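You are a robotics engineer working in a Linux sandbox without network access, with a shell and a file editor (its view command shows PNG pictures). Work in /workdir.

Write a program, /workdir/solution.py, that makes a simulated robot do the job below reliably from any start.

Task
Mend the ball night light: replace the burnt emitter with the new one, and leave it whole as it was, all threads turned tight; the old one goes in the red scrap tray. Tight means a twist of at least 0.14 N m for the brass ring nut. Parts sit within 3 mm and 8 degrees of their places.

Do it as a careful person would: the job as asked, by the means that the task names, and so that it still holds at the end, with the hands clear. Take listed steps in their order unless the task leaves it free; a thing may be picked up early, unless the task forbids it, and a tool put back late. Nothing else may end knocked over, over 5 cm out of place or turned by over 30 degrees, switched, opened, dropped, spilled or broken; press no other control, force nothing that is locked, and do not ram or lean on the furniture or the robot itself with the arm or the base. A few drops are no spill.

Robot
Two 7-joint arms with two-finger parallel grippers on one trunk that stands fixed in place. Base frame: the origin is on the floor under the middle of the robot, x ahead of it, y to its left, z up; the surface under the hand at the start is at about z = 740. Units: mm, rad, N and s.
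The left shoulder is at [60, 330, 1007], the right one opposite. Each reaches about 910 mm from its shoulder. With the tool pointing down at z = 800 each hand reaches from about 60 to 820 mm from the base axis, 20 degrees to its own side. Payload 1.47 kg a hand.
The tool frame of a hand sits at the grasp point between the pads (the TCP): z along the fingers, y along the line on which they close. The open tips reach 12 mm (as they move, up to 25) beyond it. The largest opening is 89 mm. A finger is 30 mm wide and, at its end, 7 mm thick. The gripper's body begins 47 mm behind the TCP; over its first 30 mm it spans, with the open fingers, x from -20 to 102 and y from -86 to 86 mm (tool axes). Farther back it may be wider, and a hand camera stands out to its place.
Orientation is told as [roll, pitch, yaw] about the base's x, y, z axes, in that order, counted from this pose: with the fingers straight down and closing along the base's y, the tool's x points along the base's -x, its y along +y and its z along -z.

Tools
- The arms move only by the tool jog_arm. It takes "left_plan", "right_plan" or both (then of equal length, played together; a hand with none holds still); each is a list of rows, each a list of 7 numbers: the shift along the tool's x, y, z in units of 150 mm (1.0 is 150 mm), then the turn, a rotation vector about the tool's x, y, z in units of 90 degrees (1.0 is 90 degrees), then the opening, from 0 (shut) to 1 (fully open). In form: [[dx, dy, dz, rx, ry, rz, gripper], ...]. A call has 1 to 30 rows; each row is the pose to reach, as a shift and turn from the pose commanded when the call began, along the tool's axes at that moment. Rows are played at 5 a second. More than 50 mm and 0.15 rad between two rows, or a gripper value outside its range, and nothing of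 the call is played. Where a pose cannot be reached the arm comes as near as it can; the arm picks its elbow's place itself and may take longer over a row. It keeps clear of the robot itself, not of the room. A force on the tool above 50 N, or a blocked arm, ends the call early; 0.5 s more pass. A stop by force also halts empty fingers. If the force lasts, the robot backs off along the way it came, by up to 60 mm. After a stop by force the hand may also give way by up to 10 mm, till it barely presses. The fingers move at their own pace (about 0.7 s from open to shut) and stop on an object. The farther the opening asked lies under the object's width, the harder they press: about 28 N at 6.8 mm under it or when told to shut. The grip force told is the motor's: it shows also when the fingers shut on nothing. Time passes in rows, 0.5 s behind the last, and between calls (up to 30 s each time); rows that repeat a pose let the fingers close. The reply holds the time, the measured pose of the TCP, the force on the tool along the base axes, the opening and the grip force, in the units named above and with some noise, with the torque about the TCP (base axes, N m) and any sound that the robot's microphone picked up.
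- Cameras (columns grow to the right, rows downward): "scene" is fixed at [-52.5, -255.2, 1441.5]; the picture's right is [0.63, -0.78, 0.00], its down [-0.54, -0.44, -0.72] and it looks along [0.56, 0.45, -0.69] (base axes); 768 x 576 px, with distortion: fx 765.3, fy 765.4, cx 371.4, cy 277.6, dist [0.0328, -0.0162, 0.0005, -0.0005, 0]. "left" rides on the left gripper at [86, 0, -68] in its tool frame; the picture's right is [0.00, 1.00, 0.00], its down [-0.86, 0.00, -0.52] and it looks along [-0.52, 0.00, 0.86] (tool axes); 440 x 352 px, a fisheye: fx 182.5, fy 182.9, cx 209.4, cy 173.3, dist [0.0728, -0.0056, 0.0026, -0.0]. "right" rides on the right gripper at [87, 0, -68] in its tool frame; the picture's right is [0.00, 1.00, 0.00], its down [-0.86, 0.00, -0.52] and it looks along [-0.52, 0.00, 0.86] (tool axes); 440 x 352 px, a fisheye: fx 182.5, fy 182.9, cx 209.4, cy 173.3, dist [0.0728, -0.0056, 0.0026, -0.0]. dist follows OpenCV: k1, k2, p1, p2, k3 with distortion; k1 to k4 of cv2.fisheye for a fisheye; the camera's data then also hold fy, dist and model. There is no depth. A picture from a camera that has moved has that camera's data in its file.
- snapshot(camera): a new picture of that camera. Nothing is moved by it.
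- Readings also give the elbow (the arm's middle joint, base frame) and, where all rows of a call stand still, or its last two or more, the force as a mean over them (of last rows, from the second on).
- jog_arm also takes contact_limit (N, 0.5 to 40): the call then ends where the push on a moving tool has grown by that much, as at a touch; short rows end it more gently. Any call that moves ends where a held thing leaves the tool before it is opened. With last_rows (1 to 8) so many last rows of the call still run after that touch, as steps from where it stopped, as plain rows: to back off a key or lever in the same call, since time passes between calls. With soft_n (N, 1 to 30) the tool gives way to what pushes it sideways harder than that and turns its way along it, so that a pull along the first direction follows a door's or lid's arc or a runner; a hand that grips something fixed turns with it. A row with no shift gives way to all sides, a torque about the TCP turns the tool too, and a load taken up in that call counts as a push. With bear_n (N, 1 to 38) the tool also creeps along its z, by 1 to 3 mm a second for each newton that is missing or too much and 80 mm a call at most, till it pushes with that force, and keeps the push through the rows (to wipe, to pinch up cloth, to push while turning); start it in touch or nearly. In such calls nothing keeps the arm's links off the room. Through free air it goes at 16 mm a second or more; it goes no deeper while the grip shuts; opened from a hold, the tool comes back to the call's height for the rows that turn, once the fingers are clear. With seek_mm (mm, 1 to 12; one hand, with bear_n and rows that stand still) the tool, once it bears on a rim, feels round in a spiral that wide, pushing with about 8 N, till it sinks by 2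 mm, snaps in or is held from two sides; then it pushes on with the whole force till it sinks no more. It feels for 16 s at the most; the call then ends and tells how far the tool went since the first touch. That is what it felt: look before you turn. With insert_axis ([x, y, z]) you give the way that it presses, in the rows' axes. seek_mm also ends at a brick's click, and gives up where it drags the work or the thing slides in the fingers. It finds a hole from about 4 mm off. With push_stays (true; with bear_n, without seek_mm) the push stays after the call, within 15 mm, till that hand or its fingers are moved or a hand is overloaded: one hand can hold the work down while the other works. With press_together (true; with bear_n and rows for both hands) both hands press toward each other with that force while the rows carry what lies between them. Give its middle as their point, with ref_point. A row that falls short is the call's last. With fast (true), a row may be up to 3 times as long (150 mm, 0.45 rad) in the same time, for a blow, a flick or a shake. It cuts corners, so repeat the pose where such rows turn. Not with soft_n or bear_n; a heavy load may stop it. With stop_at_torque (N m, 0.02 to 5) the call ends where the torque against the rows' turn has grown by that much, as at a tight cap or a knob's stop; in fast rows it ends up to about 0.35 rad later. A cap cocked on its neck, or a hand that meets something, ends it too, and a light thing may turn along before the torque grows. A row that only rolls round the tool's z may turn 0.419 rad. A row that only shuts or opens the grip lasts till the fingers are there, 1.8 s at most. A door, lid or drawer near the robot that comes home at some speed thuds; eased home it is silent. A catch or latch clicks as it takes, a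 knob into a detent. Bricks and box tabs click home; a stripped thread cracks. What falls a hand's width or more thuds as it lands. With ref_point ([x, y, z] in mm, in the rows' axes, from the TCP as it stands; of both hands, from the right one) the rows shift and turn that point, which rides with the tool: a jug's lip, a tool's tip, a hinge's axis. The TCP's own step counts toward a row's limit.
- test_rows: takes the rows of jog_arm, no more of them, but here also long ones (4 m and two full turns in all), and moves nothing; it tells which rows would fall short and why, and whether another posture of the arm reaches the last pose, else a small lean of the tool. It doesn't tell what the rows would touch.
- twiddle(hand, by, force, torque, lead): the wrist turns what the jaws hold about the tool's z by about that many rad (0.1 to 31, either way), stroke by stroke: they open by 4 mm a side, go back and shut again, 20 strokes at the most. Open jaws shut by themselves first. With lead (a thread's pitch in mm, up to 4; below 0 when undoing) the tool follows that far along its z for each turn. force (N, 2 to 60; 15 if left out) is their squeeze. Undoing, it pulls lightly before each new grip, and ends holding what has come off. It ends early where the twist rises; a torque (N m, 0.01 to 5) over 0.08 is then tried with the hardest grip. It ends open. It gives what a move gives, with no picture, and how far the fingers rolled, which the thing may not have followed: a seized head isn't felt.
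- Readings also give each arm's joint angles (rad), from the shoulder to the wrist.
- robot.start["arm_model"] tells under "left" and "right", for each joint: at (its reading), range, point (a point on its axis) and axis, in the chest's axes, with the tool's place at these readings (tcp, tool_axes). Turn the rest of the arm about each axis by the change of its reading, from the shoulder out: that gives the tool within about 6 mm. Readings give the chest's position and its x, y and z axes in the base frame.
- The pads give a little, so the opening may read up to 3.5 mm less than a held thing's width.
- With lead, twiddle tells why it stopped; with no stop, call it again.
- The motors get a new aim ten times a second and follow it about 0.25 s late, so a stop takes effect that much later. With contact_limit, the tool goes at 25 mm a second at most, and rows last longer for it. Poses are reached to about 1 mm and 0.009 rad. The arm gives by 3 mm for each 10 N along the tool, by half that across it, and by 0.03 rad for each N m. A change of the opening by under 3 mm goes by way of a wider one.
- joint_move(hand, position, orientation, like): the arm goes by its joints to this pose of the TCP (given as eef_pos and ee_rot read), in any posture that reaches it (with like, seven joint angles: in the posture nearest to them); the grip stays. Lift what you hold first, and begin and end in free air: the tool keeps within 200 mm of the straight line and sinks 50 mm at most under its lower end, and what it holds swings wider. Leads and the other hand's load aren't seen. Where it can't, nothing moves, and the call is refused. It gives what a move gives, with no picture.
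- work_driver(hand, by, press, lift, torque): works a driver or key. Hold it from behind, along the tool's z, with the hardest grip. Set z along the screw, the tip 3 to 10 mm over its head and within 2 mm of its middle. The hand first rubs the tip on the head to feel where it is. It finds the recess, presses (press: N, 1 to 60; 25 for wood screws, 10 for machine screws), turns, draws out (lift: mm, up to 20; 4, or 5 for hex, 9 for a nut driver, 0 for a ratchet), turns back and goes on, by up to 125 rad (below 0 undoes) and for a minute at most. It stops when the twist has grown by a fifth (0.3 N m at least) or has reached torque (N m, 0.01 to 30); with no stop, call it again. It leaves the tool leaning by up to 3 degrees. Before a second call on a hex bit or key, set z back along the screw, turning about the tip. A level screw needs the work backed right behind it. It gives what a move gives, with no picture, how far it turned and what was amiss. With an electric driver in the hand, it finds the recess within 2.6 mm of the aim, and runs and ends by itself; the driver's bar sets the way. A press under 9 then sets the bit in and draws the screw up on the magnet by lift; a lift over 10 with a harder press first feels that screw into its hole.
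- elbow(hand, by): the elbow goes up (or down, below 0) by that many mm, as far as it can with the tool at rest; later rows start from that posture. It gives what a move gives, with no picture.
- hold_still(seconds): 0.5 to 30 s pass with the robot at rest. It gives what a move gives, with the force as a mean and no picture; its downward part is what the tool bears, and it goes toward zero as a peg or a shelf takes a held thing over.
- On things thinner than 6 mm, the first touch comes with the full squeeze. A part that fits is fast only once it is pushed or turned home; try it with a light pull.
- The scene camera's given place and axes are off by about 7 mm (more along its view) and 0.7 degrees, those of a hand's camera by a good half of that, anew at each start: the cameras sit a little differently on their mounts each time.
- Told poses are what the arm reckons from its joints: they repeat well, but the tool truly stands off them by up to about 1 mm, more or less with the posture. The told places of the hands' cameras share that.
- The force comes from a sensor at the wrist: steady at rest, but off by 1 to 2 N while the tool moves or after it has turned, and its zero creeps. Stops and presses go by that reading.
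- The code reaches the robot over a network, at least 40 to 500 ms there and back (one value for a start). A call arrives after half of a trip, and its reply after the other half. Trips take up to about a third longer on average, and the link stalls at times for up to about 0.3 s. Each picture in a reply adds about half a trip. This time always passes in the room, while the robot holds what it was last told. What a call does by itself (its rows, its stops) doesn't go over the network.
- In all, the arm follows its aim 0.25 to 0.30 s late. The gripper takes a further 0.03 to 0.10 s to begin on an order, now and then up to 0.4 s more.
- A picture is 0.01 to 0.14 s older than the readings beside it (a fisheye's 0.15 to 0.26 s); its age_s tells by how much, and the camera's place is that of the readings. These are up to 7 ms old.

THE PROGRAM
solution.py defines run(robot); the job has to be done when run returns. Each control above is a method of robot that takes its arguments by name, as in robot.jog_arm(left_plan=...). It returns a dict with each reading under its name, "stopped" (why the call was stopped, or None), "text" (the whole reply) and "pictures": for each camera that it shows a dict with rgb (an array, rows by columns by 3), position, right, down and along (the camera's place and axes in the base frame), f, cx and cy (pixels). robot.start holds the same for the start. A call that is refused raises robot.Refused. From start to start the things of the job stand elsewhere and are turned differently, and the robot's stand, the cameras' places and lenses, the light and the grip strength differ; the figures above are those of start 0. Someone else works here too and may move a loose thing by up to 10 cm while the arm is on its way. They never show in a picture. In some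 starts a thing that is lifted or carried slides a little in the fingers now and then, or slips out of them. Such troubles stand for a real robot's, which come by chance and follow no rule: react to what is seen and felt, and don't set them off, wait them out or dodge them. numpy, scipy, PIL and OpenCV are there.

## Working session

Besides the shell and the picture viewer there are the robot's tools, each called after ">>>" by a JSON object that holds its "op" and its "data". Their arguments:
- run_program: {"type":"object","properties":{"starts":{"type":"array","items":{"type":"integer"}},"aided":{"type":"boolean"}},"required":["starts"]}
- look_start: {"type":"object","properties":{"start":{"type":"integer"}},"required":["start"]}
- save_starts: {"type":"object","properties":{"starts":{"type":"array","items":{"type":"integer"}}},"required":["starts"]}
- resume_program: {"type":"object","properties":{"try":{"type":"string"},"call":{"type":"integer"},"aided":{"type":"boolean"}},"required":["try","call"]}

Start 0 reads:
clock: 0.0
left_eef_pos: [529.2, 358.8, 1015.9]
left_ee_rot: [0.0, 0.0, 0.001]
left_ft_force: [0.0, 0.0, 0.0]
left_wrist_torque: [0.0, 0.0, 0.0]
left_grip_width: 88.7
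left_grasp_force: 0.1
left_joint angles: [-1.532, 0.532, 1.745, 1.899, -0.536, 1.375, -2.786]
left_elbow: [117.0, 468.9, 1264.1]
right_eef_pos: [449.2, -111.4, 1035.2]
right_ee_rot: [0.0, 0.0, 0.004]
right_ft_force: [0.0, 0.0, 0.0]
right_wrist_torque: [0.0, 0.0, 0.0]
right_grip_width: 88.7
right_grasp_force: 0.1
right_joint angles: [0.616, -0.112, -0.098, 1.967, -0.012, 1.285, -2.623]
right_elbow: [78.9, -323.1, 1304.2]
chest position: [0.0, -0.1, 1007.0]
chest axes: [[1.0, 0.0, 0.0], [0.0, 1.0, 0.0], [0.0, 0.0, 1.0]]
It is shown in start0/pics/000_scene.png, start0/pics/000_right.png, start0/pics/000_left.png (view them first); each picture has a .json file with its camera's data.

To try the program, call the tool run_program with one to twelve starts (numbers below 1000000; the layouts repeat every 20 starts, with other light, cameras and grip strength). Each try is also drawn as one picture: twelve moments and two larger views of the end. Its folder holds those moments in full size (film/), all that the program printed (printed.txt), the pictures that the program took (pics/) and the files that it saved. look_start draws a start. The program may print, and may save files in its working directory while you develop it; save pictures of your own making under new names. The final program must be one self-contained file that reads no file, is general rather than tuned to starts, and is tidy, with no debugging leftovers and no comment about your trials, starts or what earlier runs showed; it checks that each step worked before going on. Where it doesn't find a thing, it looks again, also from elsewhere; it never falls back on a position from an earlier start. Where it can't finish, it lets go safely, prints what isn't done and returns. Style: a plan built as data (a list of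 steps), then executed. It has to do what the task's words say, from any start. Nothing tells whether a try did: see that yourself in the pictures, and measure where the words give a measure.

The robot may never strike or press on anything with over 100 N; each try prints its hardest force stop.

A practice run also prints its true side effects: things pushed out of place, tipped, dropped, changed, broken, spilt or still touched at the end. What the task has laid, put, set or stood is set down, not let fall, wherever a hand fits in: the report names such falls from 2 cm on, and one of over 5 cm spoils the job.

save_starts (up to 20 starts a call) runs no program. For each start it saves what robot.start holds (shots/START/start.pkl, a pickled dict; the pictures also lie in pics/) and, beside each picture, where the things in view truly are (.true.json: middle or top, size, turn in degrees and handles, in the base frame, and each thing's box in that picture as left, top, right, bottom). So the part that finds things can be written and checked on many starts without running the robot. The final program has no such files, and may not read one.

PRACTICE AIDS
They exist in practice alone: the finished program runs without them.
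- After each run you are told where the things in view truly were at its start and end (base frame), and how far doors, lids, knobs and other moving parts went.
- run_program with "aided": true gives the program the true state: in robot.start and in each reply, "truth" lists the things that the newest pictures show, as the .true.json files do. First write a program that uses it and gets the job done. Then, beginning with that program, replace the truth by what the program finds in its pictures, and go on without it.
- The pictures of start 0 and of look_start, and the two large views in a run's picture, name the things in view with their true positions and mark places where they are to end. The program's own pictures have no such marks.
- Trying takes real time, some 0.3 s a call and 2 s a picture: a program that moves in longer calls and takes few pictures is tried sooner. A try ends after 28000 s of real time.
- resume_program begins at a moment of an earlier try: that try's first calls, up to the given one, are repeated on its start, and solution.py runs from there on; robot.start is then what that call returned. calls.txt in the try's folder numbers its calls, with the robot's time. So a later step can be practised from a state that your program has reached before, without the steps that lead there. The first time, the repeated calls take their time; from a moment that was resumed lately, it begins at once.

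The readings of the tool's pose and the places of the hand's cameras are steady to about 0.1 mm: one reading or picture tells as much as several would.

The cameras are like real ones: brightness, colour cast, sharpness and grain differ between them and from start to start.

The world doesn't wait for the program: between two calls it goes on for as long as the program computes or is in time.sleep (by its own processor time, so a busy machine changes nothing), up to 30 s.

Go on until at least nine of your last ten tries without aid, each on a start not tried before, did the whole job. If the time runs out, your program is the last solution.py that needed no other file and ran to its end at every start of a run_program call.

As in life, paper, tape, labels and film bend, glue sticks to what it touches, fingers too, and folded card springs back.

```bash
cd /workdir; ls -laR . | head -50; cat start0/pics/*.json; nproc; free -g; python3 -c "import cv2, scipy, numpy; print(cv2.__version__, scipy.__version__, numpy.__version__)"
```

```text
.:
total 16
drwxr-xr-x  4 agent agent 4096 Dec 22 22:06 .
drwxr-xr-x 22 root  root  4096 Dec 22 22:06 ..
drwxr-xr-x  2 agent agent 4096 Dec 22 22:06 pics
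drwxr-xr-x  3 agent agent 4096 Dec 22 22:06 start0

./pics:
total 8
drwxr-xr-x 2 agent agent 4096 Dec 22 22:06 .
drwxr-xr-x 4 agent agent 4096 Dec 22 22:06 ..

./start0:
total 12
drwxr-xr-x 3 agent agent 4096 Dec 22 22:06 .
drwxr-xr-x 4 agent agent 4096 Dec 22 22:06 ..
drwxr-xr-x 2 agent agent 4096 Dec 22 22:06 pics

./start0/pics:
total 1020
drwxr-xr-x 2 agent agent   4096 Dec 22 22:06 .
drwxr-xr-x 3 agent agent   4096 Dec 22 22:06 ..
-rw-r--r-- 1 agent agent    267 Jan  1  1970 000_left.json
-rw-r--r-- 1 agent agent 205344 Jan  1  1970 000_left.png
-rw-r--r-- 1 agent agent    267 Jan  1  1970 000_right.json
-rw-r--r-- 1 agent agent 194816 Jan  1  1970 000_right.png
-rw-r--r-- 1 agent agent    276 Jan  1  1970 000_scene.json
-rw-r--r-- 1 agent agent 614541 Jan  1  1970 000_scene.png
{"position": [443.3, 359.0, 1083.5], "right": [-0.0006, 1.0, 0.0006], "down": [0.8564, 0.0003, 0.5162], "along": [0.5162, 0.0007, -0.8564], "f": 182.5, "cx": 209.4, "cy": 173.3, "fy": 182.9, "dist": [0.0728, -0.0056, 0.0026, -0.0], "model": "fisheye", "age_s": 0.158}{"position": [362.2, -111.8, 1103.6], "right": [-0.0025, 1.0, 0.0004], "down": [0.8558, 0.002, 0.5172], "along": [0.5172, 0.0017, -0.8558], "f": 182.5, "cx": 209.4, "cy": 173.3, "fy": 182.9, "dist": [0.0728, -0.0056, 0.0026, -0.0], "model": "fisheye", "age_s": 0.239}{"position": [-52.5, -255.2, 1441.5], "right": [0.6287, -0.7776, 0.0], "down": [-0.5386, -0.4355, -0.7213], "along": [0.5609, 0.4535, -0.6926], "f": 765.3, "cx": 371.4, "cy": 277.6, "fy": 765.4, "dist": [0.0328, -0.0162, 0.0005, -0.0005, 0], "model": "radial", "age_s": 0.027}2
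               total        used        free      shared  buff/cache   available
Mem:               3           0           3           0           0           3
Swap:              0           0           0
4.12.0 1.16.1 2.3.5
```

View /workdir/start0/pics/000_scene.png

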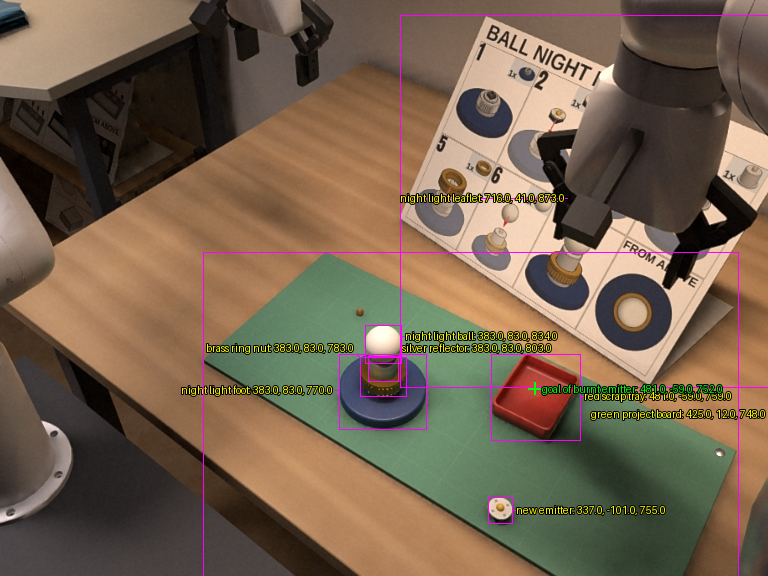

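View /workdir/start0/pics/000_right.png

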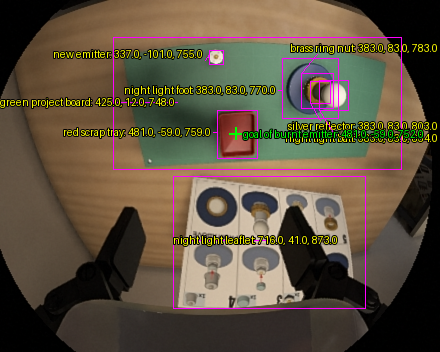

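View /workdir/start0/pics/000_left.png

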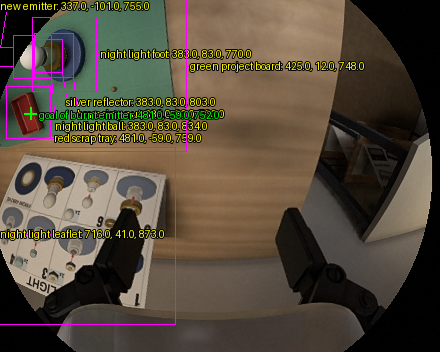

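>>> {"op": "save_starts", "data": {"starts": [0,1,2,3,4,5,6,7,8,9,10,11,12,13,14,15,16,17,18,19]}}

```text
shots/0: start.pkl, pics/000_scene.true.json, pics/000_right.true.json, pics/000_left.true.json
shots/1: start.pkl, pics/000_scene.true.json, pics/000_right.true.json, pics/000_left.true.json
shots/2: start.pkl, pics/000_scene.true.json, pics/000_right.true.json, pics/000_left.true.json
shots/3: start.pkl, pics/000_scene.true.json, pics/000_right.true.json, pics/000_left.true.json
shots/4: start.pkl, pics/000_scene.true.json, pics/000_right.true.json, pics/000_left.true.json
shots/5: start.pkl, pics/000_scene.true.json, pics/000_right.true.json, pics/000_left.true.json
shots/6: start.pkl, pics/000_scene.true.json, pics/000_right.true.json, pics/000_left.true.json
shots/7: start.pkl, pics/000_scene.true.json, pics/000_right.true.json, pics/000_left.true.json
shots/8: start.pkl, pics/000_scene.true.json, pics/000_right.true.json, pics/000_left.true.json
shots/9: start.pkl, pics/000_scene.true.json, pics/000_right.true.json, pics/000_left.true.json
shots/10: start.pkl, pics/000_scene.true.json, pics/000_right.true.json, pics/000_left.true.json
shots/11: start.pkl, pics/000_scene.true.json, pics/000_right.true.json, pics/000_left.true.json
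shots/12: start.pkl, pics/000_scene.true.json, pics/000_right.true.json, pics/000_left.true.json
shots/13: start.pkl, pics/000_scene.true.json, pics/000_right.true.json, pics/000_left.true.json
shots/14: start.pkl, pics/000_scene.true.json, pics/000_right.true.json, pics/000_left.true.json
shots/15: start.pkl, pics/000_scene.true.json, pics/000_right.true.json, pics/000_left.true.json
shots/16: start.pkl, pics/000_scene.true.json, pics/000_right.true.json, pics/000_left.true.json
shots/17: start.pkl, pics/000_scene.true.json, pics/000_right.true.json, pics/000_left.true.json
shots/18: start.pkl, pics/000_scene.true.json, pics/000_right.true.json, pics/000_left.true.json
shots/19: start.pkl, pics/000_scene.true.json, pics/000_right.true.json, pics/000_left.true.json
```

```bash
cd /workdir; ls -R shots/0; cat shots/0/pics/000_scene.true.json; echo; python3 -c "
import pickle
d=pickle.load(open('shots/0/start.pkl','rb'))
for k,v in d.items():
    if k=='pictures':
        for c,p in v.items(): print(c,{a:(b if a!='rgb' else b.shape) for a,b in p.items()})
    else: print(k,v)
"
```

```text
shots/0:
pics
start.pkl

shots/0/pics:
000_left.json
000_left.png
000_left.true.json
000_right.json
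000_right.png
000_right.true.json
000_scene.json
000_scene.png
000_scene.true.json
{"time_s": 0.0, "things": [{"name": "night light foot", "centre": [383.0, 83.0, 770.0], "size": [100.0, 100.0, 44.0], "yaw": -41.0, "tilt": 0, "foot_top_z": [748.0, 792.0], "box": [339, 354, 426, 429]}, {"name": "silver reflector", "centre": [383.0, 83.0, 803.0], "size": [39.0, 39.0, 38.0], "yaw": -41.0, "tilt": 0, "foot_top_z": [784.0, 822.0], "box": [368, 356, 398, 381]}, {"name": "new emitter", "centre": [337.0, -101.0, 755.0], "size": [24.0, 24.0, 15.0], "yaw": 61.0, "tilt": 0, "foot_top_z": [748.0, 763.0], "box": [488, 497, 512, 523]}, {"name": "brass ring nut", "centre": [383.0, 83.0, 783.0], "size": [52.0, 52.0, 16.0], "yaw": -41.0, "tilt": 0, "foot_top_z": [775.0, 791.0], "box": [360, 357, 406, 396]}, {"name": "night light ball", "centre": [383.0, 83.0, 834.0], "size": [40.0, 40.0, 39.0], "yaw": -41.0, "tilt": 0, "foot_top_z": [814.0, 853.0], "box": [365, 325, 401, 363]}, {"name": "red scrap tray", "top": [481.0, -59.0, 752.0], "size": [80.0, 60.0], "yaw": 5.0}, {"name": "red scrap tray", "centre": [481.0, -59.0, 759.0], "size": [90.0, 70.0, 22.0], "yaw": 5.0, "tilt": 0, "foot_top_z": [748.0, 770.0], "box": [491, 354, 580, 440]}, {"name": "green project board", "centre": [425.0, 12.0, 748.0], "size": [560.0, 240.0, 16.0], "yaw": -87.0, "tilt": 0, "foot_top_z": [740.0, 756.0], "box": [203, 252, 738, 581]}, {"name": "night light leaflet", "centre": [716.0, 41.0, 873.0], "size": [420.0, 193.0, 265.0], "yaw": -99.0, "tilt": 0, "foot_top_z": [740.0, 1005.0], "box": [400, 15, 775, 387]}]}
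stopped None
text clock: 0.0
left_eef_pos: [529.2, 358.8, 1015.9]
left_ee_rot: [0.0, 0.0, 0.001]
left_ft_force: [0.0, 0.0, 0.0]
left_wrist_torque: [0.0, 0.0, 0.0]
left_grip_width: 88.7
left_grasp_force: 0.1
left_joint angles: [-1.532, 0.532, 1.745, 1.899, -0.536, 1.375, -2.786]
left_elbow: [117.0, 468.9, 1264.1]
right_eef_pos: [449.2, -111.4, 1035.2]
right_ee_rot: [0.0, 0.0, 0.004]
right_ft_force: [0.0, 0.0, 0.0]
right_wrist_torque: [0.0, 0.0, 0.0]
right_grip_width: 88.7
right_grasp_force: 0.1
right_joint angles: [0.616, -0.112, -0.098, 1.967, -0.012, 1.285, -2.623]
right_elbow: [78.9, -323.1, 1304.2]
chest position: [0.0, -0.1, 1007.0]
chest axes: [[1.0, 0.0, 0.0], [0.0, 1.0, 0.0], [0.0, 0.0, 1.0]]
clock 0.0
left_eef_pos [529.2, 358.8, 1015.9]
left_ee_rot [0.0, 0.0, 0.001]
left_ft_force [0.0, 0.0, 0.0]
left_wrist_torque [0.0, 0.0, 0.0]
left_grip_width 88.7
left_grasp_force 0.1
left_joint angles [-1.532, 0.532, 1.745, 1.899, -0.536, 1.375, -2.786]
left_elbow [117.0, 468.9, 1264.1]
right_eef_pos [449.2, -111.4, 1035.2]
right_ee_rot [0.0, 0.0, 0.004]
right_ft_force [0.0, 0.0, 0.0]
right_wrist_torque [0.0, 0.0, 0.0]
right_grip_width 88.7
right_grasp_force 0.1
right_joint angles [0.616, -0.112, -0.098, 1.967, -0.012, 1.285, -2.623]
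right_elbow [78.9, -323.1, 1304.2]
chest position [0.0, -0.1, 1007.0]
chest axes [[1.0, 0.0, 0.0], [0.0, 1.0, 0.0], [0.0, 0.0, 1.0]]
scene {'position': array([ -52.5, -255.2, 1441.5]), 'right': array([ 0.6287, -0.7776,  0.    ]), 'down': array([-0.5386, -0.4355, -0.7213]), 'along': array([ 0.5609,  0.4535, -0.6926]), 'f': 765.3, 'cx': 371.4, 'cy': 277.6, 'fy': 765.4, 'dist': array([ 0.0328, -0.0162,  0.0005, -0.0005,  0.    ]), 'model': 'radial', 'age_s': 0.027, 'rgb': (576, 768, 3)}
right {'position': array([ 362.2, -111.8, 1103.6]), 'right': array([-2.5e-03,  1.0e+00,  4.0e-04]), 'down': array([0.8558, 0.002 , 0.5172]), 'along': array([ 0.5172,  0.0017, -0.8558]), 'f': 182.5, 'cx': 209.4, 'cy': 173.3, 'fy': 182.9, 'dist': array([ 0.0728, -0.0056,  0.0026, -0.    ]), 'model': 'fisheye', 'age_s': 0.239, 'rgb': (352, 440, 3)}
left {'position': array([ 443.3,  359. , 1083.5]), 'right': array([-6.e-04,  1.e+00,  6.e-04]), 'down': array([8.564e-01, 3.000e-04, 5.162e-01]), 'along': array([ 5.162e-01,  7.000e-04, -8.564e-01]), 'f': 182.5, 'cx': 209.4, 'cy': 173.3, 'fy': 182.9, 'dist': array([ 0.0728, -0.0056,  0.0026, -0.    ]), 'model': 'fisheye', 'age_s': 0.158, 'rgb': (352, 440, 3)}
arm_model {'left': {'at': [-1.53292, 0.5325, 1.74463, 1.89962, -0.53547, 1.37497, -2.78642], 'range': [[-3.05433, 3.05433], [-2.02458, 2.05949], [-3.05433, 3.05433], [-0.05236, 3.15905], [-3.05433, 3.05433], [-1.65806, 3.10669], [-3.05433, 3.05433]], 'point': [[60.0, 330.0, 0.0], [60.0, 330.0, 0.0], [65.6, 478.7, 252.4], [117.0, 468.9, 257.0], [458.0, 384.9, 255.6], [458.0, 384.9, 255.6], [529.2, 358.6, 158.6]], 'axis': [[0.0, 0.0, -1.0], [-0.9993, 0.0379, 0.0], [-0.0193, -0.5074, -0.8615], [0.205, 0.8414, -0.5001], [-0.9199, 0.3401, 0.1951], [0.3468, 0.9379, 0.0004], [0.0004, -0.0006, 1.0]], 'slides':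 [False, False, False, False, False, False, False], 'tcp': [529.2, 358.7, 8.8], 'tool_axes': [[-1.0, -0.001, 0.0004], [-0.001, 1.0, 0.0006], [-0.0004, 0.0006, -1.0]]}, 'right': {'at': [0.61575, -0.11205, -0.09844, 1.96786, -0.01134, 1.28456, -2.62358], 'range': [[-3.05433, 3.05433], [-2.02458, 2.05949], [-3.05433, 3.05433], [-0.05236, 3.15905], [-3.05433, 3.05433], [-1.65806, 3.10669], [-3.05433, 3.05433]], 'point': [[60.0, -330.0, 0.0], [60.0, -330.0, 0.0], [33.2, -348.9, 291.2], [78.6, -323.2, 297.0], [383.0, -149.4, 274.9], [383.0, -149.4, 274.9], [449.0, -111.5, 178.0]], 'axis': [[0.0, 0.0, 1.0], [-0.5776, 0.8163, 0.0], [-0.0913, -0.0646, 0.9937], [-0.4951, 0.8688, 0.011], [0.8321, 0.4778, -0.2816], [-0.4979, 0.8672, 0.0001], [0.0007, 0.0005, -1.0]], 'slides': [False, False, False, False, False, False, False], 'tcp': [449.1, -111.5, 28.2], 'tool_axes': [[-1.0, -0.0032, -0.0007], [-0.0032, 1.0, 0.0005], [0.0007, 0.0005, -1.0]]}}
```

```bash
cd /workdir; python3 -c "
import pickle, json, numpy as np, cv2
ims=[]
for s in range(20):
    d=pickle.load(open(f'shots/{s}/start.pkl','rb'))
    im=d['pictures']['scene']['rgb'][:,:,::-1].copy()
    cv2.putText(im,str(s),(10,40),0,1.3,(0,255,255),2)
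    ims.append(cv2.resize(im,(512,384),interpolation=cv2.INTER_AREA))
cv2.imwrite('/tmp/a.png',np.vstack([np.hstack(ims[i*4:i*4+4]) for i in range(5)]))
d=pickle.load(open(f'shots/0/start.pkl','rb'))
cv2.imwrite('/tmp/b.png',cv2.resize(d['pictures']['scene']['rgb'][:,:,::-1],None,fx=2,fy=2,interpolation=cv2.INTER_CUBIC))
"
```

```text
(no output)
```

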